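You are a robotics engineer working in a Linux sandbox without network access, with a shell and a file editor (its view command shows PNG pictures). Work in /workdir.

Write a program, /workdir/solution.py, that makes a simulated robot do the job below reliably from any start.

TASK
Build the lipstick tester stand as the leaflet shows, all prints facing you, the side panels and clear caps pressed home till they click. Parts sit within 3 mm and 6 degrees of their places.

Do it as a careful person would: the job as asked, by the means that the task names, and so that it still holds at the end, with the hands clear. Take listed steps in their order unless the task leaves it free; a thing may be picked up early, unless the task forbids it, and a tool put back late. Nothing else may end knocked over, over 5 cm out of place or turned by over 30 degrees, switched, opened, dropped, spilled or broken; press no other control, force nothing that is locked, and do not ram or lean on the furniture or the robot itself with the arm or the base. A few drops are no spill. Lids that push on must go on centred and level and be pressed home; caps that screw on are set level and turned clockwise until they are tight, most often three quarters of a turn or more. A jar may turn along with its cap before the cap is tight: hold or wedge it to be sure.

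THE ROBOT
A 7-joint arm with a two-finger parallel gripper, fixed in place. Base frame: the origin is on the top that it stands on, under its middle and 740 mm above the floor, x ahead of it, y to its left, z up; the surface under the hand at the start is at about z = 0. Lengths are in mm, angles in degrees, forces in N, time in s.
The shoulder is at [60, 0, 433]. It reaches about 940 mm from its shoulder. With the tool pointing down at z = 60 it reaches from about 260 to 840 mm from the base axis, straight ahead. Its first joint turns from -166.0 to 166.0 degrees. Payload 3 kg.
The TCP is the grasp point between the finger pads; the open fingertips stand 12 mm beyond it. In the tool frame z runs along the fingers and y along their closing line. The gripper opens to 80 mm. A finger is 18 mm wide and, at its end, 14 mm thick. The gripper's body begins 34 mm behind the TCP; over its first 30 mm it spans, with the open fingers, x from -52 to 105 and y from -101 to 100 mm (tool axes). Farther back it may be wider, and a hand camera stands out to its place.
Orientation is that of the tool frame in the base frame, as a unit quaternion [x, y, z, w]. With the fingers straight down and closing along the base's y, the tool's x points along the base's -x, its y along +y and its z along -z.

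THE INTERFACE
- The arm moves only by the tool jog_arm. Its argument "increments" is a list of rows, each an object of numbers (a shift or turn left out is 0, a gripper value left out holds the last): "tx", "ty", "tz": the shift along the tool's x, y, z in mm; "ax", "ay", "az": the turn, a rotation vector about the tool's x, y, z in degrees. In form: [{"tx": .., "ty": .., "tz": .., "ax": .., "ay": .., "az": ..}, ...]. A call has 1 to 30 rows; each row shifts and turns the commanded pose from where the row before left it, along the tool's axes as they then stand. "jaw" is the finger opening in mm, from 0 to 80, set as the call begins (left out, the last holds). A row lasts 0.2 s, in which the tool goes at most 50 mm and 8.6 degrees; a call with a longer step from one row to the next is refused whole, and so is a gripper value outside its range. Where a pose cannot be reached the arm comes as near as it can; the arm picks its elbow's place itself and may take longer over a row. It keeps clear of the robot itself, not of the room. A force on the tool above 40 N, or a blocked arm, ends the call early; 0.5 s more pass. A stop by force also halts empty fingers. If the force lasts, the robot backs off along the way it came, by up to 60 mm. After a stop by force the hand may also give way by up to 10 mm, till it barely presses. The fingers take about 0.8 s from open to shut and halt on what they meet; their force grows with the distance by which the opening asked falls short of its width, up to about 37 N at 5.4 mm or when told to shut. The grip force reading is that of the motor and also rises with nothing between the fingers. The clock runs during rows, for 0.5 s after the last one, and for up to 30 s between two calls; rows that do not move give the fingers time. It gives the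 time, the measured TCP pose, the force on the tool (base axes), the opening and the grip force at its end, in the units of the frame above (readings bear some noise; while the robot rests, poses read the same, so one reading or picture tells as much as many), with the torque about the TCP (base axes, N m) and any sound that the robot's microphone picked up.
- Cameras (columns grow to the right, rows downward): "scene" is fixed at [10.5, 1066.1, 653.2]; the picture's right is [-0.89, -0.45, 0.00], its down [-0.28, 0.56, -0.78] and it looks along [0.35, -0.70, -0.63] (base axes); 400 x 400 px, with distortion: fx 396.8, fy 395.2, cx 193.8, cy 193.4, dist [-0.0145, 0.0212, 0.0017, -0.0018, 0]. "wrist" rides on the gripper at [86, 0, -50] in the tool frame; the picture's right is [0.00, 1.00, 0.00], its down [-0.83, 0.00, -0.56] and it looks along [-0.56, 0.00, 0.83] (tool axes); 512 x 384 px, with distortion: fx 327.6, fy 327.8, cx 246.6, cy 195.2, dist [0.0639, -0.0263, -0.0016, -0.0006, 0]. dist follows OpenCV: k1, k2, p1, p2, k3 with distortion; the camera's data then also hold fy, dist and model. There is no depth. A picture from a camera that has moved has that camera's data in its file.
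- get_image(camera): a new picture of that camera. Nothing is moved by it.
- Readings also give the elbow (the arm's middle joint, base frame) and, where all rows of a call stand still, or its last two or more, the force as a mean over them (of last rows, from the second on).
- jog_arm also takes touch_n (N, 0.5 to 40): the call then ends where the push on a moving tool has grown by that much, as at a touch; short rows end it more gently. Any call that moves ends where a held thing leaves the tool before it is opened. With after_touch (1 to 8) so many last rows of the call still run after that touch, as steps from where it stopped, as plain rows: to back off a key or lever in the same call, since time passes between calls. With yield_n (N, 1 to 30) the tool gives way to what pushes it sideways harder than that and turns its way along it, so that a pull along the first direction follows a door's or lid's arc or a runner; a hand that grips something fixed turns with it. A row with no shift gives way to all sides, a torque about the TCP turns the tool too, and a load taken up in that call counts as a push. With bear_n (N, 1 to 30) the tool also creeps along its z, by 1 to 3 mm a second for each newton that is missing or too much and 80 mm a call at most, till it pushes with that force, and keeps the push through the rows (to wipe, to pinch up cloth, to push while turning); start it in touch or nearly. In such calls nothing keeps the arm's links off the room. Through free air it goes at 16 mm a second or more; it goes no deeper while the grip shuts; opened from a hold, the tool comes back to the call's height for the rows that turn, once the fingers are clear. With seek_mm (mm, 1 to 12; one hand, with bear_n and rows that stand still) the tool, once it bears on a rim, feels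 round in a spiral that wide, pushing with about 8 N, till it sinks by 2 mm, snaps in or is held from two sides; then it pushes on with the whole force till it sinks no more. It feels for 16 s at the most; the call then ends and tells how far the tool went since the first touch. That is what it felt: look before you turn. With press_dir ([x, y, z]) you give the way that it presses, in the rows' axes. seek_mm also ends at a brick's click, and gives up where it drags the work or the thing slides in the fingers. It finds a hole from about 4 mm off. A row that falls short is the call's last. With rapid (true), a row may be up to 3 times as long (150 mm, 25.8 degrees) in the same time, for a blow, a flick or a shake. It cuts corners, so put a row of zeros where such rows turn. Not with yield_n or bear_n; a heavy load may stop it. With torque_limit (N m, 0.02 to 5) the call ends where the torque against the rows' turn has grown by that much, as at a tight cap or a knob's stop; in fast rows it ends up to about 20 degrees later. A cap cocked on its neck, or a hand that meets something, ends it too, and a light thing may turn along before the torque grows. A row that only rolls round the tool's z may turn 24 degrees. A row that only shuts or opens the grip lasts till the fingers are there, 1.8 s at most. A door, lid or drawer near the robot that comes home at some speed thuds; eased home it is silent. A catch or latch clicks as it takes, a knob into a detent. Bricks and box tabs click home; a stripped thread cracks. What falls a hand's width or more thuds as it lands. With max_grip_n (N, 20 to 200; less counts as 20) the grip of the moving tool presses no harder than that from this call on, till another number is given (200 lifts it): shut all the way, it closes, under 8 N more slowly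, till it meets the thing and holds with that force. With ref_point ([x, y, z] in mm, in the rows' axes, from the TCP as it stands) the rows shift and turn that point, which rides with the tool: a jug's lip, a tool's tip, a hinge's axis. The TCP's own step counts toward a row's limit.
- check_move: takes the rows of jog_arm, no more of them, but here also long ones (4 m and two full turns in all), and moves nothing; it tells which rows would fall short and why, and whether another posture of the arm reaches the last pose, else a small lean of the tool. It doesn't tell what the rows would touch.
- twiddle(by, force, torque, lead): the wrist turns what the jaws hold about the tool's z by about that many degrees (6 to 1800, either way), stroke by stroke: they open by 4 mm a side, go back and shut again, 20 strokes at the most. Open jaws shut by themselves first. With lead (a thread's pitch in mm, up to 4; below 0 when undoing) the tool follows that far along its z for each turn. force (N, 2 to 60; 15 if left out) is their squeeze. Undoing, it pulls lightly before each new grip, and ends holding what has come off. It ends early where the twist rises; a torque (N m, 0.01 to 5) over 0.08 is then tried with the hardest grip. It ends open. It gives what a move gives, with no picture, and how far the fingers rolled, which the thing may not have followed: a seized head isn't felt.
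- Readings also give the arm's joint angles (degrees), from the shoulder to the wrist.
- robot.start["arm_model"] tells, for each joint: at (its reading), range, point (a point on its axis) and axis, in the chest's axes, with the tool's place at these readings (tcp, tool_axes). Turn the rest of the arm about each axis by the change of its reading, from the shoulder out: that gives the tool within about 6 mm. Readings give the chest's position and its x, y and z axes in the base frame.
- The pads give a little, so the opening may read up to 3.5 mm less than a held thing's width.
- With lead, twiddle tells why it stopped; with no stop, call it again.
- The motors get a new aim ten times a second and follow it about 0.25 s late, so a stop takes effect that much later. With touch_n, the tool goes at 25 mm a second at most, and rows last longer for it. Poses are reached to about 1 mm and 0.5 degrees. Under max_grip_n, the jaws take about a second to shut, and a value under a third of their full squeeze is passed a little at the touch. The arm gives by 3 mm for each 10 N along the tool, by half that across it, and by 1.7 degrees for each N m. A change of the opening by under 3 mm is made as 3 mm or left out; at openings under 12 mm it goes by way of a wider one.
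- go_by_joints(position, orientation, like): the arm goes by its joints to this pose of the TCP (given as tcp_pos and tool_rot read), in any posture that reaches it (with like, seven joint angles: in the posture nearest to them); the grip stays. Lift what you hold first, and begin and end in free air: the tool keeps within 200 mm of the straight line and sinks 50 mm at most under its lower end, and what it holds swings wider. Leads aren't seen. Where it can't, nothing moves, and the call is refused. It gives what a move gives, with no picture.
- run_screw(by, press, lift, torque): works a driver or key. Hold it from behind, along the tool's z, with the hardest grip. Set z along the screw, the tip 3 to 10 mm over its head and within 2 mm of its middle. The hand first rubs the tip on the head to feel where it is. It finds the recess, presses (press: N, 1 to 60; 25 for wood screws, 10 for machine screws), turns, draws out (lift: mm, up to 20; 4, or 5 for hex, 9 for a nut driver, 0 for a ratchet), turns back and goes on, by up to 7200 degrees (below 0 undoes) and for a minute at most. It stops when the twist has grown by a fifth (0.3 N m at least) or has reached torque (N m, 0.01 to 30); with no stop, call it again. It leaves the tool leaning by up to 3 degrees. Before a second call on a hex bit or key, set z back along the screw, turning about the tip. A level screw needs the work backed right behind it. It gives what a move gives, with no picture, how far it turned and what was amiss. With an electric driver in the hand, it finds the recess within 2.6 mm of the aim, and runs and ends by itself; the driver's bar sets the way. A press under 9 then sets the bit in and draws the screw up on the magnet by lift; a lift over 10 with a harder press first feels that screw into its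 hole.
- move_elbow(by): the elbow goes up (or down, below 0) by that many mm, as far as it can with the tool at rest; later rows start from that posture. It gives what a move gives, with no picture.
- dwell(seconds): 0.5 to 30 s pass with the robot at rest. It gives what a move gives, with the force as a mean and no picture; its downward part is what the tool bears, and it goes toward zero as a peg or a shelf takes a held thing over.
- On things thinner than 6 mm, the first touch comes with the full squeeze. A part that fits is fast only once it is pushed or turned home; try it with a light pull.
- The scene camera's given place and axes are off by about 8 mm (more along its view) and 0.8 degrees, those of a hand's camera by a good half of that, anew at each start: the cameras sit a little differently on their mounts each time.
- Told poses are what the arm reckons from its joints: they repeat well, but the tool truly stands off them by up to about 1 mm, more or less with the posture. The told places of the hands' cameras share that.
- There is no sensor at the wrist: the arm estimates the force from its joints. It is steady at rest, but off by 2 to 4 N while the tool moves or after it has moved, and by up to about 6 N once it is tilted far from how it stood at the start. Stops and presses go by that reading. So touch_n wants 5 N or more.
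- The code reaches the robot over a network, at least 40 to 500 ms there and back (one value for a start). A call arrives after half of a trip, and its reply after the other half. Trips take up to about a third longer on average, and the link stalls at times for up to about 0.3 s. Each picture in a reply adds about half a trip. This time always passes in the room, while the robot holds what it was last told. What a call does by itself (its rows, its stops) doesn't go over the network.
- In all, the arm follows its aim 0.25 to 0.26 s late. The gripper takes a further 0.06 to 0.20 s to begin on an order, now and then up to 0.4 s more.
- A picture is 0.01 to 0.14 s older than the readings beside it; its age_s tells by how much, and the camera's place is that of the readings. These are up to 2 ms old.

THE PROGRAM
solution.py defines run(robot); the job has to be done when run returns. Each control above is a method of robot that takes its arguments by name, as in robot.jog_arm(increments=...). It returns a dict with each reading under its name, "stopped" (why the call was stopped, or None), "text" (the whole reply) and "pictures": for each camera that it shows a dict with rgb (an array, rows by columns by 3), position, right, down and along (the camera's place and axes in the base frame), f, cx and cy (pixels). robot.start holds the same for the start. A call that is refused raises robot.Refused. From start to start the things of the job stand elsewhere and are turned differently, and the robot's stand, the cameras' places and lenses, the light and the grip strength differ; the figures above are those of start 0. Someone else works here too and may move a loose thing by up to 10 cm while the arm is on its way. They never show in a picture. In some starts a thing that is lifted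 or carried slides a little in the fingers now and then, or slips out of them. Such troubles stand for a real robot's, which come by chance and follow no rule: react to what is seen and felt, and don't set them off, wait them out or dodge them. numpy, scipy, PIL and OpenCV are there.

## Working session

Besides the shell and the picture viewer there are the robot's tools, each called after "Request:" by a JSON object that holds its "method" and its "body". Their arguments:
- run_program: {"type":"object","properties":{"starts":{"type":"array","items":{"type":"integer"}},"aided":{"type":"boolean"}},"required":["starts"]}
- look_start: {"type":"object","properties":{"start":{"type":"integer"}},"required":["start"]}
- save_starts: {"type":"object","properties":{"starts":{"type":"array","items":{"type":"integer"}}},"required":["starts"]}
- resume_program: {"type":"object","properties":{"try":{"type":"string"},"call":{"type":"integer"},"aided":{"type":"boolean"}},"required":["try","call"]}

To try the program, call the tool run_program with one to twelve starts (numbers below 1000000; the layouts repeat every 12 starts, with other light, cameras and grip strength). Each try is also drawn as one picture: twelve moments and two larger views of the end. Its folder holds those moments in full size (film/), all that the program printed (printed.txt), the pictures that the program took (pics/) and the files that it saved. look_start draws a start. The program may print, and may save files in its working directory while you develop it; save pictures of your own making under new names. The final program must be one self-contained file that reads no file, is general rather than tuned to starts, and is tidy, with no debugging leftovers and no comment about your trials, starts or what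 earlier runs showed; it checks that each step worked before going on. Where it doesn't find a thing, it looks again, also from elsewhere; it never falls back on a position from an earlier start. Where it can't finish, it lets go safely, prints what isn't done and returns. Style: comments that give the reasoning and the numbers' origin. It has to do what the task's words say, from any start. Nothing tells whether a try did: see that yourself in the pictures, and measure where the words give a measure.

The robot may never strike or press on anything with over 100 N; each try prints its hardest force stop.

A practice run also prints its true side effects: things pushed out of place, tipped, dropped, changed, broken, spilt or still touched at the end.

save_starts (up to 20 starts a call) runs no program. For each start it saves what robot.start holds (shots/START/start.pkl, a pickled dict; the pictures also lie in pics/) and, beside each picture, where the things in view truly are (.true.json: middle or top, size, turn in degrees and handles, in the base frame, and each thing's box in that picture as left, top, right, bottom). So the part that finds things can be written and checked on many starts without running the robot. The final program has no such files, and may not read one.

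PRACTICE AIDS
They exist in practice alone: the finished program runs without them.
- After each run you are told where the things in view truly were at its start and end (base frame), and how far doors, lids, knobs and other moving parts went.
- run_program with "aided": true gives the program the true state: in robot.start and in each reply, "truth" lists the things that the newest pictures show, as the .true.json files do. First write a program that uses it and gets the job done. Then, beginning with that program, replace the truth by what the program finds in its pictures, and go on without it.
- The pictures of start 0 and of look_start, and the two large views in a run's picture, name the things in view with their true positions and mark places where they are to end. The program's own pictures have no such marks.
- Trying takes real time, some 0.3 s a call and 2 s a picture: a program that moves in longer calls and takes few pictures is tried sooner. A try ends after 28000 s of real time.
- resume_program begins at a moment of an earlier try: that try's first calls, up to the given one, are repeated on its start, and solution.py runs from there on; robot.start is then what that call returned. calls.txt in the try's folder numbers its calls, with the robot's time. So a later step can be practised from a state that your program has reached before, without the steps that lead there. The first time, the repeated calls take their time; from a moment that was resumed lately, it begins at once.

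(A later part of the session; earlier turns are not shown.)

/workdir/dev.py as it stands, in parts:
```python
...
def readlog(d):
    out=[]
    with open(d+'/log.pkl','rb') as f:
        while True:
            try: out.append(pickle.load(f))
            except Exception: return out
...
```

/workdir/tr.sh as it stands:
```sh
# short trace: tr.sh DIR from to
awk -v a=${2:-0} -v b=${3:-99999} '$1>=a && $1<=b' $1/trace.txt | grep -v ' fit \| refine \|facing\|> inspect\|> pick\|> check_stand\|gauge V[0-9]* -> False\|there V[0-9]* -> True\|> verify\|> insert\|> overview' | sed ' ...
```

Request:
{"method": "run_program", "body": {"starts": [70,65,319,392,350,257]}}

```text
start 70: the program ran to its end; ended at 3122 s after 1709 calls; force stops 0; side effects: none; picture: runs/053_start70/film.png
truly, at the start (base frame, mm): lipstick stand plinth middle [501.0, -29.0, 10.0], turned -137.0 degrees; white tier bar middle [233.0, 122.0, 9.0], turned -128.0 degrees; ruby tester lipstick middle [734.0, 120.0, 38.0], turned 172.0 degrees; coral tester lipstick middle [476.0, 179.0, 38.0], turned 65.0 degrees; peony tester lipstick middle [635.0, -49.0, 38.0], turned -54.0 degrees; grey tier bar middle [419.0, 49.0, 9.0], turned -133.0 degrees; violet tester lipstick middle [511.0, 211.0, 38.0], turned 90.0 degrees; cocoa tester lipstick middle [563.0, 351.0, 38.0], turned 93.0 degrees; sand tester lipstick middle [824.0, 88.0, 38.0], turned 85.0 degrees; header card middle [354.0, -259.0, 104.0], turned -126.0 degrees; applicator pot middle [254.0, -8.0, 27.0], turned -150.0 degrees; stepped side panel middle [291.0, -164.0, 58.0], turned -126.0 degrees; stepped side panel middle [244.0, -229.0, 58.0], turned -126.0 degrees; clear lipstick cap middle [688.0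, 64.0, 11.0], turned -144.0 degrees; clear lipstick cap middle [644.0, 418.0, 11.0], turned -169.0 degrees; clear lipstick cap middle [372.0, 252.0, 11.0], turned 46.0 degrees
truly, at the end (base frame, mm): lipstick stand plinth middle [501.0, -29.0, 10.0], turned -137.0 degrees; white tier bar middle [495.0, 20.0, 43.0], turned -137.0 degrees; ruby tester lipstick middle [535.0, 57.0, 76.0], turned 121.0 degrees; coral tester lipstick middle [496.0, 20.0, 76.0], turned -176.0 degrees; peony tester lipstick middle [456.0, -18.0, 76.0], turned -179.0 degrees; grey tier bar middle [533.0, -21.0, 79.0], turned -137.0 degrees; violet tester lipstick middle [574.0, 16.0, 112.0], turned 64.0 degrees; cocoa tester lipstick middle [534.0, -22.0, 112.0], turned 58.0 degrees; sand tester lipstick middle [494.0, -60.0, 112.0], turned -148.0 degrees; header card middle [354.0, -259.0, 104.0], turned -126.0 degrees; applicator pot middle [254.0, -8.0, 27.0], turned -150.0 degrees; stepped side panel middle [583.0, 65.0, 50.0], turned -137.0 degrees; stepped side panel middle [444.0, -66.0, 50.0], turned -137.0 degrees; clear lipstick cap middle [534.0, -22.0, 132.0], turned -1.0 degrees; clear lipstick cap middle [495.0, 20.0, 98.0], turned 128.0 degrees; clear lipstick cap middle [574.0, 16.0, 134.0], turned -22.0 degrees
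DROP cap hover [579.   6. 192.]
Looking again: the cap is not where it should be.
Trying again: the cap is not to be seen.
DROP cap mid [481.  87. 176.]
Looking again: the cap is not where it should be.
DROP cap mid [476. 241.  95.]
Looking again: the cap is not where it should be.
Looking again: the cap is not where it should be.
DROP cap hover [491.  21. 162.]
Looking again: the cap is not where it should be.
Trying again: the cap is not to be seen.
Looking again: the cap is not where it should be.
Trying again: it does not go in.
DROP cap hover [540.  52. 160.]
Looking again: the cap is not where it should be.
Trying again: it does not go in.
Trying again: no grasp of the cap has room.
Trying again: it does not go in.
Trying again: no grasp of the cap has room.
Trying again: it does not go in.
Trying again: no grasp of the cap has room.
Trying again: it does not go in.
Trying again: no grasp of the cap has room.
Trying again: it does not go in.
Trying again: no grasp of the cap has room.
Trying again: it does not go in.
Trying again: no grasp of the cap has room.
Trying again: it does not go in.
Trying again: no grasp of the cap has room.
Trying again: it does not go in.
Trying again: no grasp of the cap has room.
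Trying again: it does not go in.
Trying again: no grasp of the cap has room.
Trying again: it does not go in.
Trying again: no grasp of the cap has room.
Trying again: it does not go in.
Trying again: no grasp of the cap has room.
Trying again: it does not go in.
Trying again: no grasp of the cap has room.
Trying again: it does not go in.
Trying again: no grasp of the cap has room.
Trying again: it does not go in.
Trying again: no grasp of the cap has room.
Trying again: it does not go in.
Trying again: no grasp of the cap has room.
Trying again: it does not go in.
Trying again: no grasp of the cap has room.
Trying again: it does not go in.
Trying again: no grasp of the cap has room.
Not done: cap, cap, cap, cap, pot, card
calls 1709 time 3121.6 cpu 719
plinth (500.2 -28.2 -0.0 y-136.5)

start 65: the program ran to its end; ended at 3248 s after 2077 calls; force stops 0; side effects: none; picture: runs/053_start65/film.png
truly, at the start (base frame, mm): lipstick stand plinth middle [409.0, 342.0, 10.0], turned -94.0 degrees; white tier bar middle [127.0, 394.0, 9.0], turned -141.0 degrees; ruby tester lipstick middle [473.0, 538.0, 38.0], turned -27.0 degrees; coral tester lipstick middle [555.0, 627.0, 38.0], turned -56.0 degrees; peony tester lipstick middle [359.0, 718.0, 38.0], turned -172.0 degrees; grey tier bar middle [269.0, 364.0, 9.0], turned -91.0 degrees; violet tester lipstick middle [480.0, 693.0, 38.0], turned -4.0 degrees; cocoa tester lipstick middle [204.0, 510.0, 38.0], turned -68.0 degrees; sand tester lipstick middle [511.0, 634.0, 38.0], turned 22.0 degrees; header card middle [432.0, 70.0, 104.0], turned -83.0 degrees; applicator pot middle [172.0, 248.0, 27.0], turned 54.0 degrees; stepped side panel middle [321.0, 97.0, 58.0], turned -83.0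 degrees; stepped side panel middle [331.0, 17.0, 58.0], turned -83.0 degrees; clear lipstick cap middle [424.0, 577.0, 11.0], turned 95.0 degrees; clear lipstick cap middle [215.0, 732.0, 11.0], turned 85.0 degrees; clear lipstick cap middle [269.0, 714.0, 11.0], turned 53.0 degrees
truly, at the end (base frame, mm): lipstick stand plinth middle [409.0, 342.0, 10.0], turned -94.0 degrees; white tier bar middle [371.0, 374.0, 43.0], turned -94.0 degrees; ruby tester lipstick middle [375.0, 429.0, 76.0], turned 131.0 degrees; coral tester lipstick middle [371.0, 374.0, 76.0], turned -28.0 degrees; peony tester lipstick middle [367.0, 319.0, 76.0], turned 166.0 degrees; grey tier bar middle [427.0, 370.0, 79.0], turned -94.0 degrees; violet tester lipstick middle [432.0, 425.0, 112.0], turned 148.0 degrees; cocoa tester lipstick middle [428.0, 370.0, 112.0], turned -71.0 degrees; sand tester lipstick middle [424.0, 315.0, 112.0], turned -125.0 degrees; header card middle [432.0, 70.0, 104.0], turned -83.0 degrees; applicator pot middle [172.0, 248.0, 27.0], turned 54.0 degrees; stepped side panel middle [392.0, 277.0, 50.0], turned -94.0 degrees; stepped side panel middle [405.0, 466.0, 50.0], turned -94.0 degrees; clear lipstick cap middle [39.0, 629.0, 22.0], turned 105.0 degrees; clear lipstick cap middle [371.0, 374.0, 98.0], turned 173.0 degrees; clear lipstick cap middle [428.0, 370.0, 132.0], turned 101.0 degrees
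DROP cap hover [444. 424. 191.]
Looking again: the cap is not where it should be.
Trying again: the cap is not to be seen.
DROP cap mid [271. 441. 138.]
Looking again: the cap is not where it should be.
Looking again: the cap is not where it should be.
DROP cap mid [159. 541.  69.]
Looking again: the cap is not where it should be.
DROP cap hover [370. 371. 162.]
Looking again: the cap is not where it should be.
Trying again: the cap is not to be seen.
DROP cap hover [363. 328. 161.]
Looking again: the cap is not where it should be.
Trying again: the cap is not to be seen.
Trying again: it does not go in.
DROP cap mid [368. 465. 183.]
Looking again: the cap is not where it should be.
Trying again: it does not go in.
Trying again: no grasp of the cap has room.
Trying again: no grasp of the cap has room.
Trying again: no grasp of the cap has room.
Trying again: no grasp of the cap has room.
Trying again: no grasp of the cap has room.
Trying again: no grasp of the cap has room.
Trying again: no grasp of the cap has room.
Trying again: no grasp of the cap has room.
Trying again: no grasp of the cap has room.
Trying again: no grasp of the cap has room.
Trying again: no grasp of the cap has room.
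Trying again: no grasp of the cap has room.
Trying again: no grasp of the cap has room.
Trying again: no grasp of the cap has room.
Trying again: no grasp of the cap has room.
Trying again: no grasp of the cap has room.
Trying again: no grasp of the cap has room.
Trying again: no grasp of the cap has room.
Trying again: no grasp of the cap has room.
Trying again: no grasp of the cap has room.
Trying again: no grasp of the cap has room.
Trying again: no grasp of the cap has room.
Trying again: no grasp of the cap has room.
Trying again: no grasp of the cap has room.
Trying again: no grasp of the cap has room.
Trying again: no grasp of the cap has room.
Trying again: no grasp of the cap has room.
Trying again: no grasp of the cap has room.
Trying again: no grasp of the cap has room.
Trying again: no grasp of the cap has room.
Trying again: no grasp of the cap has room.
Trying again: no grasp of the cap has room.
Trying again: no grasp of the cap has room.
Not done: cap, cap, cap, cap, pot, card
calls 2077 time 3247.8 cpu 578
plinth (408.9 342.5 -0.0 y-94.0)

start 319: the program ran to its end; ended at 2889 s after 1845 calls; force stops 0; side effects: none; picture: runs/053_start319/film.png
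truly, at the start (base frame, mm): lipstick stand plinth middle [334.0, -370.0, 10.0], turned -180.0 degrees; white tier bar middle [363.0, -180.0, 9.0], turned 177.0 degrees; ruby tester lipstick middle [716.0, -413.0, 38.0], turned 45.0 degrees; coral tester lipstick middle [505.0, -468.0, 38.0], turned 179.0 degrees; peony tester lipstick middle [665.0, -546.0, 38.0], turned 161.0 degrees; grey tier bar middle [338.0, -258.0, 9.0], turned 179.0 degrees; violet tester lipstick middle [706.0, -140.0, 38.0], turned -160.0 degrees; cocoa tester lipstick middle [728.0, -191.0, 38.0], turned 140.0 degrees; sand tester lipstick middle [464.0, -108.0, 38.0], turned -170.0 degrees; header card middle [43.0, -389.0, 104.0], turned 180.0 degrees; applicator pot middle [181.0, -100.0, 27.0], turned 122.0 degrees; stepped side panel middle [83.0, -282.0, 58.0], turned 180.0 degrees; clear lipstick cap middle [262.0, -129.0, 11.0], turned -170.0 degrees; clear lipstick cap middle [725.0, -337.0, 11.0], turned 113.0 degrees; clear lipstick cap middle [614.0, -81.0, 11.0], turned 132.0 degrees; clear lipstick cap middle [424.0, -53.0, 11.0], turned -44.0 degrees
truly, at the end (base frame, mm): lipstick stand plinth middle [334.0, -370.0, 10.0], turned -180.0 degrees; white tier bar middle [362.0, -330.0, 43.0], turned -180.0 degrees; ruby tester lipstick middle [417.0, -330.0, 76.0], turned 172.0 degrees; coral tester lipstick middle [363.0, -331.0, 76.0], turned -46.0 degrees; peony tester lipstick middle [308.0, -331.0, 76.0], turned 109.0 degrees; grey tier bar middle [363.0, -386.0, 79.0], turned -180.0 degrees; violet tester lipstick middle [418.0, -386.0, 112.0], turned -159.0 degrees; cocoa tester lipstick middle [363.0, -387.0, 112.0], turned -71.0 degrees; sand tester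 lipstick middle [308.0, -387.0, 112.0], turned 174.0 degrees; header card middle [43.0, -389.0, 104.0], turned 180.0 degrees; applicator pot middle [181.0, -100.0, 27.0], turned 122.0 degrees; stepped side panel middle [267.0, -358.0, 50.0], turned -180.0 degrees; stepped side panel middle [457.0, -357.0, 50.0], turned -180.0 degrees; clear lipstick cap middle [417.0, -386.0, 134.0], turned -31.0 degrees; clear lipstick cap middle [593.0, -8.0, 22.0], turned -135.0 degrees; clear lipstick cap middle [308.0, -387.0, 132.0], turned 76.0 degrees
DROP cap hover [ 414. -398.  192.]
Looking again: the cap is not where it should be.
Trying again: the cap is not to be seen.
DROP cap mid [ 440. -255.  170.]
Looking again: the cap is not where it should be.
DROP cap mid [ 555. -183.   82.]
Looking again: the cap is not where it should be.
DROP cap hover [ 418. -328.  161.]
Looking again: the cap is not where it should be.
Trying again: the cap is not to be seen.
DROP cap hover [ 371. -327.  161.]
DROP cap mid [ 509. -234.  171.]
Looking again: the cap is not where it should be.
Trying again: it does not go in.
Trying again: it does not go in.
Trying again: it does not go in.
Trying again: no grasp of the cap has room.
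Trying again: it does not go in.
Trying again: no grasp of the cap has room.
Trying again: it does not go in.
Trying again: no grasp of the cap has room.
Looking again: the cap is not where it should be.
Trying again: no grasp of the cap has room.
Trying again: no grasp of the cap has room.
Trying again: no grasp of the cap has room.
Trying again: no grasp of the cap has room.
Trying again: no grasp of the cap has room.
Trying again: no grasp of the cap has room.
Trying again: no grasp of the cap has room.
Trying again: no grasp of the cap has room.
Trying again: no grasp of the cap has room.
Trying again: no grasp of the cap has room.
Trying again: no grasp of the cap has room.
Trying again: no grasp of the cap has room.
Trying again: no grasp of the cap has room.
Trying again: no grasp of the cap has room.
Trying again: no grasp of the cap has room.
Trying again: no grasp of the cap has room.
Trying again: no grasp of the cap has room.
Trying again: no grasp of the cap has room.
Trying again: no grasp of the cap has room.
Trying again: no grasp of the cap has room.
Not done: cap, cap, cap, pot, card
calls 1845 time 2888.6 cpu 533
plinth (333.6 -369.2 -0.0 y-179.6)

start 392: the program ran to its end; ended at 3503 s after 1866 calls; force stops 0; side effects: none; picture: runs/053_start392/film.png
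truly, at the start (base frame, mm): lipstick stand plinth middle [574.0, 61.0, 10.0], turned -132.0 degrees; white tier bar middle [348.0, 247.0, 9.0], turned -64.0 degrees; ruby tester lipstick middle [799.0, 150.0, 38.0], turned -147.0 degrees; coral tester lipstick middle [873.0, 215.0, 38.0], turned 163.0 degrees; peony tester lipstick middle [735.0, 74.0, 38.0], turned -136.0 degrees; grey tier bar middle [244.0, 83.0, 9.0], turned 34.0 degrees; violet tester lipstick middle [437.0, 108.0, 38.0], turned -81.0 degrees; cocoa tester lipstick middle [498.0, 392.0, 38.0], turned 115.0 degrees; sand tester lipstick middle [520.0, 222.0, 38.0], turned 37.0 degrees; header card middle [406.0, -155.0, 104.0], turned -139.0 degrees; applicator pot middle [496.0, -224.0, 27.0], turned -2.0 degrees; stepped side panel middle [366.0, -48.0, 58.0], turned -139.0 degrees; stepped side panel middle [306.0, -101.0, 58.0], turned -139.0 degrees; clear lipstick cap middle [499.0, 160.0, 11.0], turned -117.0 degrees; clear lipstick cap middle [730.0, 271.0, 27.0], turned -135.0 degrees; clear lipstick cap middle [553.0, 296.0, 11.0], turned 154.0 degrees
truly, at the end (base frame, mm): lipstick stand plinth middle [574.0, 61.0, 10.0], turned -132.0 degrees; white tier bar middle [563.0, 109.0, 43.0], turned -132.0 degrees; ruby tester lipstick middle [601.0, 150.0, 76.0], turned 173.0 degrees; coral tester lipstick middle [563.0, 109.0, 76.0], turned 120.0 degrees; peony tester lipstick middle [527.0, 68.0, 76.0], turned 60.0 degrees; grey tier bar middle [606.0, 72.0, 79.0], turned -132.0 degrees; violet tester lipstick middle [642.0, 113.0, 112.0], turned -36.0 degrees; cocoa tester lipstick middle [606.0, 72.0, 112.0], turned -20.0 degrees; sand tester lipstick middle [569.0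, 31.0, 112.0], turned -148.0 degrees; stepped side panel middle [521.0, 20.0, 50.0], turned -132.0 degrees; stepped side panel middle [648.0, 161.0, 50.0], turned -132.0 degrees; clear lipstick cap middle [642.0, 113.0, 134.0], turned -5.0 degrees; clear lipstick cap middle [477.0, 443.0, 22.0], turned -60.0 degrees; clear lipstick cap middle [737.0, 12.0, 11.0], turned 130.0 degrees; clear lipstick cap middle [527.0, 68.0, 98.0], turned 133.0 degrees; clear lipstick cap middle [569.0, 31.0, 132.0], turned 93.0 degrees
211. 142.]
Looking again: the cap is not where it should be.
DROP cap hover [602. 150. 161.]
Looking again: the cap is not where it should be.
Trying again: the cap is not to be seen.
Looking again: the cap is not where it should be.
DROP cap hover [531.  77. 161.]
Looking again: the cap is not where it should be.
Looking again: the cap is not where it should be.
Trying again: no grasp of the cap has room.
Trying again: it does not go in.
Looking again: the cap is not where it should be.
Looking again: the cap is not where it should be.
Trying again: the cap is not to be seen.
Looking again: the cap is not where it should be.
Trying again: the cap is not to be seen.
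Trying again: no grasp of the cap has room.
Trying again: no grasp of the cap has room.
Trying again: no grasp of the cap has room.
Trying again: no grasp of the cap has room.
Trying again: no grasp of the cap has room.
Trying again: no grasp of the cap has room.
Trying again: no grasp of the cap has room.
Trying again: no grasp of the cap has room.
Trying again: no grasp of the cap has room.
Trying again: no grasp of the cap has room.
Trying again: no grasp of the cap has room.
Trying again: no grasp of the cap has room.
Trying again: no grasp of the cap has room.
Trying again: no grasp of the cap has room.
Trying again: no grasp of the cap has room.
Trying again: no grasp of the cap has room.
Trying again: no grasp of the cap has room.
Trying again: no grasp of the cap has room.
Trying again: no grasp of the cap has room.
Trying again: no grasp of the cap has room.
Trying again: no grasp of the cap has room.
Trying again: no grasp of the cap has room.
Trying again: no grasp of the cap has room.
Trying again: no grasp of the cap has room.
Trying again: no grasp of the cap has room.
Trying again: no grasp of the cap has room.
Trying again: no grasp of the cap has room.
Trying again: no grasp of the cap has room.
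Trying again: no grasp of the cap has room.
Trying again: no grasp of the cap has room.
Trying again: no grasp of the cap has room.
Trying again: no grasp of the cap has room.
Trying again: no grasp of the cap has room.
Trying again: no grasp of the cap has room.
Trying again: no grasp of the cap has room.
Trying again: no grasp of the cap has room.
Trying again: no grasp of the cap has room.
Trying again: no grasp of the cap has room.
Trying again: no grasp of the cap has room.
Not done: cap, cap, cap, cap, cap, pot, card
calls 1866 time 3502.2 cpu 676
plinth (575.6 61.0 -0.0 y-132.1)

start 350: the program ran to its end; ended at 3538 s after 2117 calls; force stops 0; side effects: none; picture: runs/053_start350/film.png
truly, at the start (base frame, mm): lipstick stand plinth middle [597.0, 91.0, 10.0], turned -141.0 degrees; white tier bar middle [460.0, 253.0, 9.0], turned -132.0 degrees; ruby tester lipstick middle [469.0, 470.0, 38.0], turned 7.0 degrees; coral tester lipstick middle [890.0, 231.0, 38.0], turned -159.0 degrees; peony tester lipstick middle [796.0, 230.0, 38.0], turned -130.0 degrees; grey tier bar middle [525.0, 202.0, 9.0], turned -130.0 degrees; violet tester lipstick middle [840.0, 273.0, 38.0], turned 134.0 degrees; cocoa tester lipstick middle [803.0, 179.0, 38.0], turned 31.0 degrees; sand tester lipstick middle [398.0, 314.0, 38.0], turned -55.0 degrees; header card middle [431.0, -134.0, 104.0], turned -137.0 degrees; applicator pot middle [323.0, 251.0, 27.0], turned 19.0 degrees; stepped side panel middle [388.0, -28.0, 58.0], turned -137.0 degrees; stepped side panel middle [329.0, -82.0, 58.0], turned -137.0 degrees; clear lipstick cap middle [546.0, 507.0, 11.0], turned 82.0 degrees; clear lipstick cap middle [612.0, 320.0, 11.0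], turned 153.0 degrees; clear lipstick cap middle [619.0, 526.0, 11.0], turned -122.0 degrees
truly, at the end (base frame, mm): lipstick stand plinth middle [597.0, 91.0, 10.0], turned -141.0 degrees; white tier bar middle [594.0, 140.0, 43.0], turned -141.0 degrees; ruby tester lipstick middle [638.0, 174.0, 76.0], turned 119.0 degrees; coral tester lipstick middle [595.0, 140.0, 76.0], turned 173.0 degrees; peony tester lipstick middle [552.0, 106.0, 76.0], turned -142.0 degrees; grey tier bar middle [630.0, 97.0, 79.0], turned -141.0 degrees; violet tester lipstick middle [673.0, 132.0, 112.0], turned -45.0 degrees; cocoa tester lipstick middle [631.0, 97.0, 112.0], turned 64.0 degrees; sand tester lipstick middle [588.0, 62.0, 112.0], turned -50.0 degrees; header card middle [431.0, -134.0, 104.0], turned -137.0 degrees; applicator pot middle [323.0, 251.0, 27.0], turned 19.0 degrees; stepped side panel middle [538.0, 59.0, 50.0], turned -141.0 degrees; stepped side panel middle [686.0, 179.0, 50.0], turned -141.0 degrees; clear lipstick cap middle [631.0, 97.0, 132.0], turned 151.0 degrees; clear lipstick cap middle [595.0, 140.0, 96.0], turned -1.0 degrees; clear lipstick cap middle [637.0, 174.0, 98.0], turned 36.0 degrees
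DROP cap hover [676. 117. 191.]
Looking again: the cap is not where it should be.
Trying again: the cap is not to be seen.
DROP cap mid [561. 265. 141.]
Looking again: the cap is not where it should be.
DROP cap mid [468. 370.  82.]
Looking again: the cap is not where it should be.
DROP cap hover [638. 175. 162.]
Looking again: the cap is not where it should be.
Trying again: the cap is not to be seen.
Looking again: the cap is not where it should be.
DROP cap hover [554. 114. 161.]
Looking again: the cap is not where it should be.
Trying again: the cap is not to be seen.
Trying again: it does not go in.
Trying again: it does not go in.
DROP cap mid [557. 256. 115.]
Looking again: the cap is not where it should be.
Trying again: it does not go in.
Trying again: it does not go in.
Looking again: the cap is not where it should be.
Trying again: the cap is not to be seen.
Trying again: the cap is not to be seen.
Trying again: the cap is not to be seen.
Trying again: the cap is not to be seen.
Trying again: the cap is not to be seen.
Trying again: the cap is not to be seen.
Trying again: the cap is not to be seen.
Looking again: the cap is not where it should be.
Trying again: no grasp of the cap has room.
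Looking again: the cap is not where it should be.
Trying again: the cap is not to be seen.
Looking again: the cap is not where it should be.
Trying again: the cap is not to be seen.
Trying again: the cap is not to be seen.
Trying again: the cap is not to be seen.
Trying again: the cap is not to be seen.
Trying again: the cap is not to be seen.
Trying again: the cap is not to be seen.
Trying again: the cap is not to be seen.
Looking again: the cap is not where it should be.
Trying again: the cap is not to be seen.
Looking again: the cap is not where it should be.
Looking again: the cap is not where it should be.
Trying again: the cap is not to be seen.
Looking again: the cap is not where it should be.
Looking again: the cap is not where it should be.
Trying again: the cap is not to be seen.
Not done: cap, cap, cap, pot, card
calls 2117 time 3537.7 cpu 687
plinth (598.4 90.5 -0.0 y-140.7)

start 257: the program ran to its end; ended at 3580 s after 1970 calls; force stops 0; side effects: none; picture: runs/053_start257/film.png
truly, at the start (base frame, mm): lipstick stand plinth middle [409.0, 342.0, 10.0], turned -94.0 degrees; white tier bar middle [127.0, 394.0, 9.0], turned -141.0 degrees; ruby tester lipstick middle [473.0, 538.0, 38.0], turned -27.0 degrees; coral tester lipstick middle [555.0, 627.0, 38.0], turned -56.0 degrees; peony tester lipstick middle [359.0, 718.0, 38.0], turned -172.0 degrees; grey tier bar middle [269.0, 364.0, 9.0], turned -91.0 degrees; violet tester lipstick middle [480.0, 693.0, 38.0], turned -4.0 degrees; cocoa tester lipstick middle [204.0, 510.0, 38.0], turned -68.0 degrees; sand tester lipstick middle [511.0, 634.0, 38.0], turned 22.0 degrees; header card middle [432.0, 70.0, 104.0], turned -83.0 degrees; applicator pot middle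 [172.0, 248.0, 27.0], turned 54.0 degrees; stepped side panel middle [321.0, 97.0, 58.0], turned -83.0 degrees; stepped side panel middle [331.0, 17.0, 58.0], turned -83.0 degrees; clear lipstick cap middle [424.0, 577.0, 11.0], turned 95.0 degrees; clear lipstick cap middle [215.0, 732.0, 11.0], turned 85.0 degrees; clear lipstick cap middle [269.0, 714.0, 11.0], turned 53.0 degrees
truly, at the end (base frame, mm): lipstick stand plinth middle [409.0, 342.0, 10.0], turned -94.0 degrees; white tier bar middle [371.0, 374.0, 43.0], turned -94.0 degrees; ruby tester lipstick middle [376.0, 429.0, 76.0], turned 120.0 degrees; coral tester lipstick middle [371.0, 374.0, 76.0], turned -43.0 degrees; peony tester lipstick middle [367.0, 320.0, 76.0], turned 161.0 degrees; grey tier bar middle [427.0, 370.0, 79.0], turned -94.0 degrees; violet tester lipstick middle [431.0, 425.0, 112.0], turned 150.0 degrees; cocoa tester lipstick middle [428.0, 370.0, 112.0], turned -66.0 degrees; sand tester lipstick middle [424.0, 315.0, 112.0], turned -121.0 degrees; header card middle [432.0, 70.0, 104.0], turned -83.0 degrees; applicator pot middle [172.0, 248.0, 27.0], turned 54.0 degrees; stepped side panel middle [392.0, 277.0, 50.0], turned -94.0 degrees; stepped side panel middle [406.0, 466.0, 50.0], turned -94.0 degrees; clear lipstick cap middle [376.0, 429.0, 96.0], turned 41.0 degrees; clear lipstick cap middle [371.0, 374.0, 98.0], turned -140.0 degrees; clear lipstick cap middle [428.0, 370.0, 132.0], turned -95.0 degrees
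DROP cap hover [444. 425. 191.]
Looking again: the cap is not where it should be.
Trying again: the cap is not to be seen.
DROP cap mid [272. 443. 146.]
Looking again: the cap is not where it should be.
Looking again: the cap is not where it should be.
DROP cap mid [122. 450.  80.]
Looking again: the cap is not where it should be.
DROP cap hover [370. 373. 162.]
Looking again: the cap is not where it should be.
Trying again: the cap is not to be seen.
DROP cap hover [363. 329. 161.]
Looking again: the cap is not where it should be.
Looking again: the cap is not where it should be.
Looking again: the cap is not where it should be.
Trying again: the cap is not to be seen.
Trying again: it does not go in.
Trying again: it does not go in.
Trying again: it does not go in.
DROP cap mid [335. 416. 170.]
Looking again: the cap is not where it should be.
Trying again: it does not go in.
Trying again: it does not go in.
Trying again: it does not go in.
Trying again: the cap is not to be seen.
Trying again: the cap is not to be seen.
Trying again: the cap is not to be seen.
Trying again: the cap is not to be seen.
Trying again: the cap is not to be seen.
Trying again: the cap is not to be seen.
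Trying again: the cap is not to be seen.
Trying again: the cap is not to be seen.
Trying again: the cap is not to be seen.
Trying again: the cap is not to be seen.
Trying again: the cap is not to be seen.
Trying again: the cap is not to be seen.
Trying again: the cap is not to be seen.
Trying again: the cap is not to be seen.
Trying again: the cap is not to be seen.
Trying again: the cap is not to be seen.
Trying again: the cap is not to be seen.
Trying again: the cap is not to be seen.
Trying again: the cap is not to be seen.
Trying again: the cap is not to be seen.
Not done: cap, cap, cap, pot, card
calls 1970 time 3579.2 cpu 612
plinth (408.8 342.7 -0.0 y-94.1)
```

```bash
cd /workdir; grep -n "mount seat:cap" runs/053_start65/trace.txt | head -14; sh tr.sh runs/053_start65 1050 1330 130 | grep -v "search cap" | head -90
```

```text
215: 349   574  126 > mount seat:cap(-82,16)
244: 423   677  149 > mount seat:cap(-28,16)
266: 469   749  160 > mount seat:cap(26,16)
287: 510   811  170 > mount seat:cap(-82,-40)
314: 560   894  184 > mount seat:cap(-28,-40)
352: 652  1025  207 > mount seat:cap(26,-40)
390: 747  1167  233 > mount seat:cap(-82,16)
413: 800  1266  251 > mount seat:cap(-28,16)
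433: 846  1346  263 > mount seat:cap(26,16)
448: 882  1399  274 > mount seat:cap(-82,-40)
468: 927  1479  284 > mount seat:cap(-28,-40)
485: 975  1564  299 > mount seat:cap(26,-40)
506:1008  1617  309 > mount seat:cap(-82,16)
526:1041  1668  318 > mount seat:cap(26,16)
1051 1684 322 > set_down (38.4 629.3 43.8 y0.0 t180.0)
1054 1690 322 feel_in (38.4 629.3 29.8 y30.0 t180.0) -0.00 -> [0.00 False]
1058 1694 326 plan cap(38.7 629.4 43.8 y0.0 t180.0) (423.7 315.7 110.0 y-94.1) 55 [sand(423.7 315.7 74.5 y-94.1)] 25 -> [way(c0.0 
1067 1709 327 > set_down (38.4 629.3 43.8 y0.0 t180.0)
1070 1715 327 feel_in (38.4 629.3 29.8 y30.0 t180.0) -0.00 -> [-0.20 False]
1076 1722 328 ! plan NoWay no grasp of the cap has room
1076 1722 328 > make_room cap(38.7 629.6 43.8 y0.0 t180.0)
1076 1722 328 ! mount NoWay no grasp of the cap has room
1076 1722 328 > mount seat:cap(-28,-40)
1079 1725 332 plan cap(38.7 629.2 43.8 y0.0 t180.0) (371.6 373.6 74.0 y-94.1) 55 [coral(371.6 373.6 38.5 y-94.1)] 9 -> [way(c0.0 g
1088 1740 332 > set_down (38.4 629.3 43.8 y0.0 t180.0)
1091 1746 332 feel_in (38.4 629.3 29.8 y30.0 t180.0) -0.00 -> [0.20 False]
1095 1750 336 plan cap(39.2 629.4 43.8 y0.0 t180.0) (371.6 373.6 74.0 y-94.1) 55 [coral(371.6 373.6 38.5 y-94.1)] 25 -> [way(c0.0 
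1103 1764 336 > set_down (38.4 629.3 43.8 y0.0 t180.0)
1106 1770 336 feel_in (38.4 629.3 29.8 y30.0 t180.0) -0.00 -> [0.20 False]
1112 1777 337 ! plan NoWay no grasp of the cap has room
1112 1777 337 > make_room cap(40.5 629.4 43.8 y0.0 t180.0)
1112 1777 337 ! mount NoWay no grasp of the cap has room
1112 1777 337 > mount seat:cap(26,-40)
1114 1778 341 plan cap(40.7 629.6 43.8 y0.0 t180.0) (367.8 319.7 74.0 y-94.1) 55 [peony(367.8 319.7 38.5 y-94.1)] 9 -> [way(c0.0 g
1122 1792 341 > set_down (38.4 629.3 43.8 y0.0 t180.0)
1125 1799 341 feel_in (38.4 629.3 29.8 y30.0 t180.0) -0.00 -> [0.00 False]
1131 1805 346 plan cap(38.4 629.3 43.8 y0.0 t180.0) (367.8 319.7 74.0 y-94.1) 55 [peony(367.8 319.7 38.5 y-94.1)] 25 -> [way(c0.0 
1140 1821 346 > set_down (38.4 629.3 43.8 y0.0 t180.0)
1143 1827 347 feel_in (38.4 629.3 29.8 y30.0 t180.0) -0.00 -> [0.20 False]
1147 1831 347 ! plan NoWay no grasp of the cap has room
1147 1831 347 > make_room cap(38.8 629.4 43.8 y0.0 t180.0)
1147 1831 347 ! mount NoWay no grasp of the cap has room
1147 1831 347 > mount seat:cap(-82,16)
1149 1833 351 plan cap(38.9 629.6 43.8 y0.0 t180.0) (431.3 423.5 110.0 y-94.1) 55 [violet(431.3 423.5 74.5 y-94.1)] 9 -> [way(c0.0
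1157 1846 351 > set_down (38.4 629.3 43.8 y0.0 t180.0)
1160 1853 351 feel_in (38.4 629.3 29.8 y30.0 t180.0) -0.00 -> [-0.20 False]
1166 1858 355 plan cap(39.4 629.2 43.8 y0.0 t180.0) (431.3 423.5 110.0 y-94.1) 55 [violet(431.3 423.5 74.5 y-94.1)] 25 -> [way(c0.
1173 1871 356 > set_down (38.4 629.3 43.8 y0.0 t180.0)
1176 1877 356 feel_in (38.4 629.3 29.8 y30.0 t180.0) -0.00 -> [-0.40 False]
1180 1881 356 ! plan NoWay no grasp of the cap has room
1180 1881 356 > make_room cap(38.0 629.6 43.8 y0.0 t180.0)
1180 1881 356 ! mount NoWay no grasp of the cap has room
1180 1881 356 > mount seat:cap(26,16)
1182 1883 360 plan cap(38.0 629.5 43.8 y0.0 t180.0) (423.7 315.7 110.0 y-94.1) 55 [sand(423.7 315.7 74.5 y-94.1)] 9 -> [way(c0.0 g
1190 1897 361 > set_down (38.4 629.3 43.8 y0.0 t180.0)
1193 1904 361 feel_in (38.4 629.3 29.8 y30.0 t180.0) -0.00 -> [0.30 False]
1199 1910 365 plan cap(39.1 628.4 43.8 y0.0 t180.0) (423.7 315.7 110.0 y-94.1) 55 [sand(423.7 315.7 74.5 y-94.1)] 25 -> [way(c0.0 
1207 1924 366 > set_down (38.4 629.3 43.8 y0.0 t180.0)
1210 1931 366 feel_in (38.4 629.3 29.8 y30.0 t180.0) -0.00 -> [0.10 False]
1214 1935 367 ! plan NoWay no grasp of the cap has room
1214 1935 367 > make_room cap(39.2 629.7 43.8 y0.0 t180.0)
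1214 1935 367 ! mount NoWay no grasp of the cap has room
1214 1935 367 > mount seat:cap(-28,-40)
1216 1937 370 plan cap(39.3 629.6 43.8 y0.0 t180.0) (371.6 373.6 74.0 y-94.1) 55 [coral(371.6 373.6 38.5 y-94.1)] 9 -> [way(c0.0 g
1223 1949 370 > set_down (38.4 629.3 43.8 y0.0 t180.0)
1225 1955 370 feel_in (38.4 629.3 29.8 y30.0 t180.0) -0.00 -> [-0.50 False]
1229 1959 374 plan cap(39.9 628.5 43.8 y0.0 t180.0) (371.6 373.6 74.0 y-94.1) 55 [coral(371.6 373.6 38.5 y-94.1)] 25 -> [way(c0.0 
1237 1972 374 > set_down (38.4 629.3 43.8 y0.0 t180.0)
1240 1978 375 feel_in (38.4 629.3 29.8 y30.0 t180.0) -0.00 -> [0.30 False]
1244 1982 375 ! plan NoWay no grasp of the cap has room
1244 1982 375 > make_room cap(38.7 629.1 43.8 y0.0 t180.0)
1244 1982 375 ! mount NoWay no grasp of the cap has room
1244 1982 375 > mount seat:cap(26,-40)
1246 1984 379 plan cap(38.7 629.6 43.8 y0.0 t180.0) (367.8 319.7 74.0 y-94.1) 55 [peony(367.8 319.7 38.5 y-94.1)] 9 -> [way(c0.0 g
1254 1998 379 > set_down (38.4 629.3 43.8 y0.0 t180.0)
1257 2004 379 feel_in (38.4 629.3 29.8 y30.0 t180.0) -0.00 -> [-0.70 False]
1263 2011 384 plan cap(38.8 629.9 43.8 y0.0 t180.0) (367.8 319.7 74.0 y-94.1) 55 [peony(367.8 319.7 38.5 y-94.1)] 25 -> [way(c0.0 
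1272 2027 385 > set_down (38.4 629.3 43.8 y0.0 t180.0)
1275 2034 385 feel_in (38.4 629.3 29.8 y30.0 t180.0) -0.00 -> [-0.20 False]
1279 2038 385 ! plan NoWay no grasp of the cap has room
1279 2038 385 > make_room cap(39.0 629.5 43.8 y0.0 t180.0)
1279 2038 385 ! mount NoWay no grasp of the cap has room
1279 2038 385 > mount seat:cap(-82,16)
1281 2039 389 plan cap(39.0 629.6 43.8 y0.0 t180.0) (431.3 423.5 110.0 y-94.1) 55 [violet(431.3 423.5 74.5 y-94.1)] 9 -> [way(c0.0
1289 2053 390 > set_down (38.4 629.3 43.8 y0.0 t180.0)
1292 2060 390 feel_in (38.4 629.3 29.8 y30.0 t180.0) -0.00 -> [-0.30 False]
1296 2063 394 plan cap(39.4 629.8 43.8 y0.0 t180.0) (431.3 423.5 110.0 y-94.1) 55 [violet(431.3 423.5 74.5 y-94.1)] 25 -> [way(c0.
1304 2077 394 > set_down (38.4 629.3 43.8 y0.0 t180.0)
1307 2084 394 feel_in (38.4 629.3 29.8 y30.0 t180.0) -0.00 -> [-0.20 False]
1313 2090 395 ! plan NoWay no grasp of the cap has room
1313 2090 395 > make_room cap(39.4 629.7 43.8 y0.0 t180.0)
1313 2090 395 ! mount NoWay no grasp of the cap has room
1313 2090 395 > mount seat:cap(26,16)
1316 2094 400 plan cap(40.3 629.4 43.8 y0.0 t180.0) (423.7 315.7 110.0 y-94.1) 55 [sand(423.7 315.7 74.5 y-94.1)] 9 -> [way(c0.0 g
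1324 2108 400 > set_down (38.4 629.3 43.8 y0.0 t180.0)
1327 2114 400 feel_in (38.4 629.3 29.8 y30.0 t180.0) -0.00 -> [0.10 False]
```

```bash
cd /workdir; cat t45.py; python t45.py 2>&1 | tail -40
```

```text
import glob,re,sys,collections
st=collections.defaultdict(lambda:[0,0,[]])
for d in sorted(glob.glob('runs/03[3-7]_*')+glob.glob('runs/04[2-9]_*')+glob.glob('runs/05*')):
    try: L=open(d+'/trace.txt').read().split('\n')
    except: continue
    for i,l in enumerate(L):
        m=re.search(r'> pick (\w+)\((.*?)\) way\(c\S+ grasp\((.*?)\) yaw\S+ tilt\S+ (slack\d+)?',l)
        if not m: continue
        kind=m[1] if m[1] in('cap','card','panel','pot','white','grey') else 'lip'
        key=(kind,'end' if m[4] and int(m[4][5:])>=20 else 'skew' if m[4] else 'plain','lying' if 't90' in m[2] else '')
        out=None
        for l2 in L[i+1:i+14]:
            if re.search(r'> (pick|mount|move_aside|verify|press|inspect)',l2): break
            m2=re.search(r'! (\w+) Lost',l2)
            if m2: out=m2[1]; break
        st[key][0]+=1
        if out and not(out=='pick' and int(l2[:4])-int(l[:4])<=7 and 'refine' in L[i+1] and float(L[i+1].split('-> ')[1][:4])<.16): st[key][1]+=1; st[key][2].append(d[5:].replace('_start','/')+':'+l2[:4].strip()+out[0])
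for k in sorted(st): print(k,st[k][0],st[k][1],' '.join(st[k][2]))
('cap', 'end', 'lying') 59 4 035/41:728s 037/49:62p 042/68:452s 042/68:540s
('cap', 'plain', '') 159 1 053/392:491i
('cap', 'plain', 'lying') 271 39 035/41:565i 037/52:513i 037/53:613i 042/62:450i 042/62:689i 053/257:363i 053/257:461i 053/257:538i 053/257:586i 053/257:678i 053/257:1015i 053/319:411i 053/319:475i 053/319:505i 053/319:556i 053/319:642i 053/319:691i 053/319:1112i 053/350:403i 053/350:492i 053/350:538i 053/350:573i 053/350:711i 053/350:945i 053/392:411i 053/392:463i 053/392:543i 053/392:665i 053/65:369i 053/65:457i 053/65:546i 053/65:598i 053/65:697i 053/65:868i 053/70:353i 053/70:445i 053/70:495i 053/70:561i 053/70:796i
('cap', 'skew', 'lying') 10 0 
('card', 'plain', '') 24 0 
('grey', 'plain', '') 31 0 
('lip', 'plain', '') 173 0 
('lip', 'skew', '') 5 1 042/62:366f
('panel', 'plain', '') 62 2 035/40:141p 035/40:178p
('pot', 'plain', '') 25 0 
('white', 'plain', '') 31 0 
```

```bash
cd /workdir; cat > t52.py <<'E'
import dev,numpy as np
for d,n in [('035_start41',565),('037_start52',513),('037_start53',613),('042_start62',450),('042_start62',689),('053_start392',491),('035_start41',728),('042_start68',452),('042_start68',540)]:
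    L=dev.readlog('runs/'+d); print(d,n)
    for e in L[n-3:n+3]:
        r=e[3]
        if 'tcp_pos' in r: print('  ',e[0],e[1],len(e[2].get('increments',[])),r['time'],r['tcp_pos'],r['width'],r.get('stopped'),r.get('heard'))
E
python t52.py
```

```text
035_start41 565
   562 jog_arm 2 937.4 [54.5, 504.3, 36.8] 20.0 None None
   563 go_by_joints 0 941.8 [153.9, 500.9, 86.7] 20.0 None None
   564 go_by_joints 0 943.5 [253.1, 477.4, 136.5] 20.0 None None
   565 go_by_joints 0 945.0 [316.6, 449.5, 170.9] 1.0 the held thing left the tool; the commanded pose is now the measured one thud
   566 jog_arm 1 947.3 [315.0, 450.7, 189.6] 1.0 None None
   567 go_by_joints 0 949.0 [356.1, 536.5, 228.9] 1.0 None None
037_start52 513
   510 go_by_joints 0 1029.2 [585.6, 394.9, 116.4] 20.5 None None
   511 go_by_joints 0 1031.4 [591.8, 321.3, 102.5] 20.5 None None
   512 go_by_joints 0 1033.5 [595.0, 249.4, 113.7] 20.5 None None
   513 go_by_joints 0 1035.3 [594.8, 211.8, 130.1] 7.2 the held thing left the tool; the commanded pose is now the measured one None
   514 jog_arm 1 1036.4 [594.5, 211.5, 133.1] 0.0 None None
   515 go_by_joints 0 1040.8 [507.3, 280.8, 207.2] 0.0 None None
037_start53 613
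   610 jog_arm 2 1028.4 [33.2, 502.9, 35.3] 20.0 None None
   611 go_by_joints 0 1032.4 [118.7, 509.6, 67.8] 20.0 None None
   612 go_by_joints 0 1034.4 [206.2, 500.7, 102.4] 20.0 None None
   613 go_by_joints 0 1035.7 [230.1, 495.5, 111.4] 0.0 the held thing left the tool; the commanded pose is now the measured one None
   614 jog_arm 1 1036.6 [227.8, 496.4, 113.3] 0.0 None None
   615 go_by_joints 0 1039.0 [148.9, 601.2, 224.3] 0.0 None None
042_start62 450
   447 jog_arm 1 1073.9 [239.0, 310.5, 56.7] 20.0 None None
   448 go_by_joints 0 1075.8 [358.1, 325.0, 75.5] 20.0 None None
   449 go_by_joints 0 1077.7 [479.8, 298.5, 107.5] 20.0 None None
   450 go_by_joints 0 1079.4 [551.0, 260.7, 134.1] 0.3 the held thing left the tool; the commanded pose is now the measured one None
   451 jog_arm 1 1080.5 [549.4, 262.6, 137.2] 0.3 None None
   452 go_by_joints 0 1083.3 [582.3, 305.9, 246.7] 0.3 None None
042_start62 689
   686 jog_arm 9 1582.4 [366.1, 408.7, 16.4] 31.5 None None
   687 jog_arm 2 1584.2 [366.1, 408.9, 16.5] 20.4 None None
   688 jog_arm 2 1585.4 [366.1, 408.8, 36.6] 20.4 None None
   689 go_by_joints 0 1590.0 [484.9, 353.4, 82.6] 4.5 the held thing left the tool; the commanded pose is now the measured one None
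   690 jog_arm 1 1591.0 [484.2, 354.3, 85.8] 0.0 None None
   691 jog_arm 6 1593.1 [518.2, 288.8, 207.9] 0.0 None None
053_start392 491
   488 jog_arm 2 931.5 [729.7, 271.0, 55.3] 20.7 None None
   489 jog_arm 2 935.7 [729.6, 270.9, 99.7] 20.7 None None
   490 go_by_joints 0 937.0 [716.9, 213.8, 141.5] 20.7 None None
   491 jog_arm 6 939.0 [718.2, 211.1, 141.5] 45.9 None thud
   492 jog_arm 1 940.0 [718.2, 211.1, 144.1] 45.9 None None
   493 go_by_joints 0 942.4 [760.6, 299.5, 233.2] 45.9 None None
035_start41 728
   725 jog_arm 9 1210.6 [318.9, 727.9, 16.8] 56.9 stopped in row 9: the force on the tool changed by as much as was asked; the commanded pose now lies on the row's line, as far along as the tool got None
   726 jog_arm 2 1212.2 [319.1, 727.8, 17.2] 44.2 None None
   727 jog_arm 2 1213.2 [318.9, 727.5, 37.5] 44.2 None None
   728 jog_arm 2 1216.8 [319.6, 727.5, 82.4] 32.2 stopped in row 2: the held thing left the tool; the commanded pose is now the measured one None
   729 go_by_joints 0 1219.1 [335.4, 673.3, 246.7] 0.8 None None
   730 jog_arm 1 1219.9 [334.9, 671.9, 246.3] 0.8 None None
042_start68 452
   449 jog_arm 2 1109.3 [704.2, 448.4, 15.9] 43.8 None None
   450 jog_arm 2 1110.7 [704.5, 448.1, 35.6] 43.8 None None
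   451 jog_arm 1 1114.1 [703.9, 447.6, 55.2] 43.8 None None
   452 go_by_joints 0 1116.5 [631.8, 455.2, 46.9] 23.7 the held thing left the tool; the commanded pose is now the measured one None
   453 jog_arm 1 1117.7 [631.8, 454.5, 49.6] 0.0 None None
   454 go_by_joints 0 1120.4 [636.3, 388.6, 244.0] 0.0 None None
042_start68 540
   537 jog_arm 9 1313.8 [818.1, 363.3, 21.1] 58.9 None None
   538 jog_arm 2 1316.3 [818.3, 363.3, 21.4] 44.5 None None
   539 jog_arm 2 1317.8 [818.6, 363.1, 41.5] 44.5 None None
   540 jog_arm 4 1323.8 [818.4, 363.2, 151.9] 38.4 stopped in row 4: the held thing left the tool; the commanded pose is now the measured one thud
   541 jog_arm 1 1325.0 [818.6, 363.5, 155.2] 0.0 None None
   542 go_by_joints 0 1328.3 [829.2, 320.4, 207.6] 0.0 None None
```

```bash
cd /workdir; sh tr.sh runs/053_start392 400 1000 175 | grep -v "search cap.*None\|> find_again\|! mount\|! insert" | sed 's/\[V[^]]*\] arr//' | head -100
```

```text
 441 846 163 search cap  True -> [cap(1097.1 135.5 10.4 top>135 t90) 0.31]
 441 846 164 search cap  True -> [cap(1068.9 164.9 9.7 top>-85 t47) 0.29]
 441 846 165 > mount seat:cap(-28,16)
 449 861 167 plan cap(576.4 286.9 10.4 top>155 t90) (606.9 70.5 110.0 y-132.1) 55 [cocoa(606.9 70.5 74.5 y-132.1)] 9 -> [way(c2.0 grasp(-6 0 28 lean45 c1.0) yaw155 tilt45 o33)
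 475 908 175 search cap  True -> [cap(755.4 26.0 10.3 top>-139 t90) 0.29]
 475 908 175 search cap  True -> [cap(754.9 25.8 11.5 top>-140 t88) 0.33]
 475 908 176 search cap  True -> [cap(721.2 -2.1 13.2 top>39 t93) 0.32]
 475 908 177 search cap  True -> [cap(721.8 -2.4 12.3 top>40 t91) 0.33]
 475 908 177 > mount seat:cap(26,16)
 479 915 178 plan cap(731.5 271.6 5.0 y120.0) (570.7 30.5 110.0 y-132.1) 55 [sand(570.7 30.5 74.5 y-132.1)] 9 -> [way(c5.5 grasp(0 0 30 lean0 c0.0) yaw-165 tilt0 o33) (570.7 3
 503 956 184 search cap  True -> [cap(719.2 212.9 18.0 y43.1) 0.31]
 503 956 185 search cap  True -> [cap(717.5 216.2 16.1 y172.6 t5.1) 0.39]
 503 956 185 search cap  True -> [cap(719.2 213.0 60.2 y153.0 t177.0) 0.39]
 503 956 186 search cap  True -> [cap(717.5 213.7 16.1 y122.3 t2.6) 0.38]
 503 956 186 > mount seat:cap(-82,-40)
 507 964 190 plan cap(717.6 433.4 10.3 top>130 t90) (601.6 148.1 74.0 y-132.1) 55 [ruby(601.6 148.1 38.5 y-132.1)] 9 -> [way(c4.2 grasp(-6 0 22 lean88 c4.2) yaw38 tilt9 slack2
 516 983 191 > set_down (436.0 346.5 10.3 top>60 t90)
 522 996 192 feel_in (446.9 365.5 15.9 y148.3 t170.6) 0.00 -> [-0.70 False]
 528 1004 193 plan cap(431.7 349.8 10.3 top>58 t90) (601.6 148.1 74.0 y-132.1) 55 [ruby(601.6 148.1 38.5 y-132.1)] 25 -> [way(c1.0 grasp(-6 0 28 lean45 c1.0) yaw58 tilt45 o33)
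 598 1118 214 ! find_again Trouble the cap is not to be seen
 598 1118 214 > mount seat:cap(-28,-40)
 607 1136 219 plan cap(844.0 177.8 10.4 top>135 t90) (565.4 108.1 74.0 y-132.1) 55 [coral(565.4 108.1 38.5 y-132.1)] 9 -> [way(c2.2 grasp(-6 0 22 lean70 c1.6) yaw135 tilt20 o3
 614 1152 220 ! pick Lost the cap is not where it should be
 625 1169 223 search cap  True -> [cap(827.1 154.4 10.3 top>-122 t90) 0.44]
 625 1169 223 > mount seat:cap(26,-40)
 629 1175 227 plan cap(830.8 346.8 10.4 top>121 t90) (529.2 68.0 74.0 y-132.1) 55 [peony(529.2 68.0 38.5 y-132.1)] 9 -> [way(c8.2 grasp(-12 0 22 lean85 c5.1) yaw-140 tilt32 sl
 638 1193 227 > set_down (456.4 445.0 10.3 top>0 t90)
 644 1209 231 feel_in (478.3 445.0 21.9 top>-99 t148) 0.00 -> [-0.27 False]
 648 1214 231 plan cap(454.9 446.8 10.3 top>-2 t90) (529.2 68.0 74.0 y-132.1) 55 [peony(529.2 68.0 38.5 y-132.1)] 25 -> [way(c1.2 grasp(-6 0 28 lean50 c1.1) yaw-2 tilt40 o33) 
 719 1335 252 search cap  True -> [cap(264.0 403.0 10.4 top>45 t90) 0.31]
 719 1335 255 > mount seat:cap(-82,16)
 728 1354 257 ! inspect Lost the cap is not where it should be
 742 1375 262 search cap  True -> [cap(579.5 163.0 27.4 top>-153 t79) 0.31]
 742 1375 262 search cap  True -> [cap(579.3 175.4 32.1 top>-115 t99) 0.32]
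 742 1375 262 > mount seat:cap(-28,16)
 755 1398 268 ! plan NoWay no grasp of the cap has room
 755 1398 268 > make_room cap(756.0 27.6 10.3 top>-138 t90)
 755 1398 268 > move_aside cap(827.1 154.4 10.3 top>-122 t90)
 764 1414 276 plan cap(828.5 156.1 10.3 top>-122 t90) (643.1 110.6 110.0 y-132.1) 55 [violet(643.1 110.6 74.5 y-132.1)] -inf -> [way(c5.2 grasp(-10 0 22 lean99 c5.1) yaw144 ti
 773 1435 277 > set_down (425.0 365.5 10.3 top>0 t90)
 778 1449 281 feel_in (446.9 365.5 20.5 y85.9 t163.5) 0.00 -> [0.91 False]
 780 1452 281 > mount seat:cap(26,16)
 782 1453 281 plan cap(425.5 367.8 10.3 top>-4 t90) (570.7 30.5 110.0 y-132.1) 55 [sand(570.7 30.5 74.5 y-132.1)] 9 -> [way(c1.1 grasp(-6 0 28 lean45 c1.0) yaw-4 tilt45 o33) (
 803 1503 288 feel_in (575.2 26.5 138.0 top>138 t135) 21 -> [1.30 True]
 805 1506 288 > mount seat:cap(-82,-40)
 809 1513 292 plan cap(720.4 213.7 18.0 y43.1) (601.6 148.1 74.0 y-132.1) 55 [ruby(601.6 148.1 38.5 y-132.1)] 9 -> [way(c0.0 grasp(0 0 30 lean0 c0.0) yaw-167 tilt0 o33) (601.6
 824 1538 295 feel_in (601.6 148.1 103.8 y-42.1 t180.0) 21 -> [47.40 False]
 835 1559 299 feel_in (601.7 148.5 103.8 y-42.1 t180.0) 21 -> [47.60 False]
 836 1560 299 > set_down (720.2 213.6 61.8 y-166.9 t180.0)
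 841 1572 301 feel_in (720.2 213.6 47.8 y13.1 t180.0) -0.00 -> [0.20 False]
 843 1575 301 > mount seat:cap(-28,-40)
 843 1575 302 ! inspect Lost the cap is not where it should be
 879 1629 311 search cap  True -> [cap(141.6 277.9 10.3 top>-137 t90) 0.26]
 879 1629 313 search cap  True -> [cap(143.2 273.8 14.7 top>-145 t100) 0.27]
 879 1629 314 search cap  True -> [cap(106.8 239.8 12.4 top>51 t96) 0.28]
 879 1629 314 > mount seat:cap(26,-40)
 886 1642 315 ! inspect Lost the cap is not where it should be
 939 1734 336 ! find_again Trouble the cap is not to be seen
 939 1734 336 > mount seat:cap(-82,16)
 949 1756 340 ! inspect Lost the cap is not where it should be
 998 1837 359 ! find_again Trouble the cap is not to be seen
 998 1837 359 > mount seat:cap(-28,16)
1000 1843 360 ! plan NoWay no grasp of the cap has room
1000 1843 360 > make_room cap(753.6 26.4 10.3 top>-140 t90)
1000 1843 360 > mount seat:cap(-82,-40)
```

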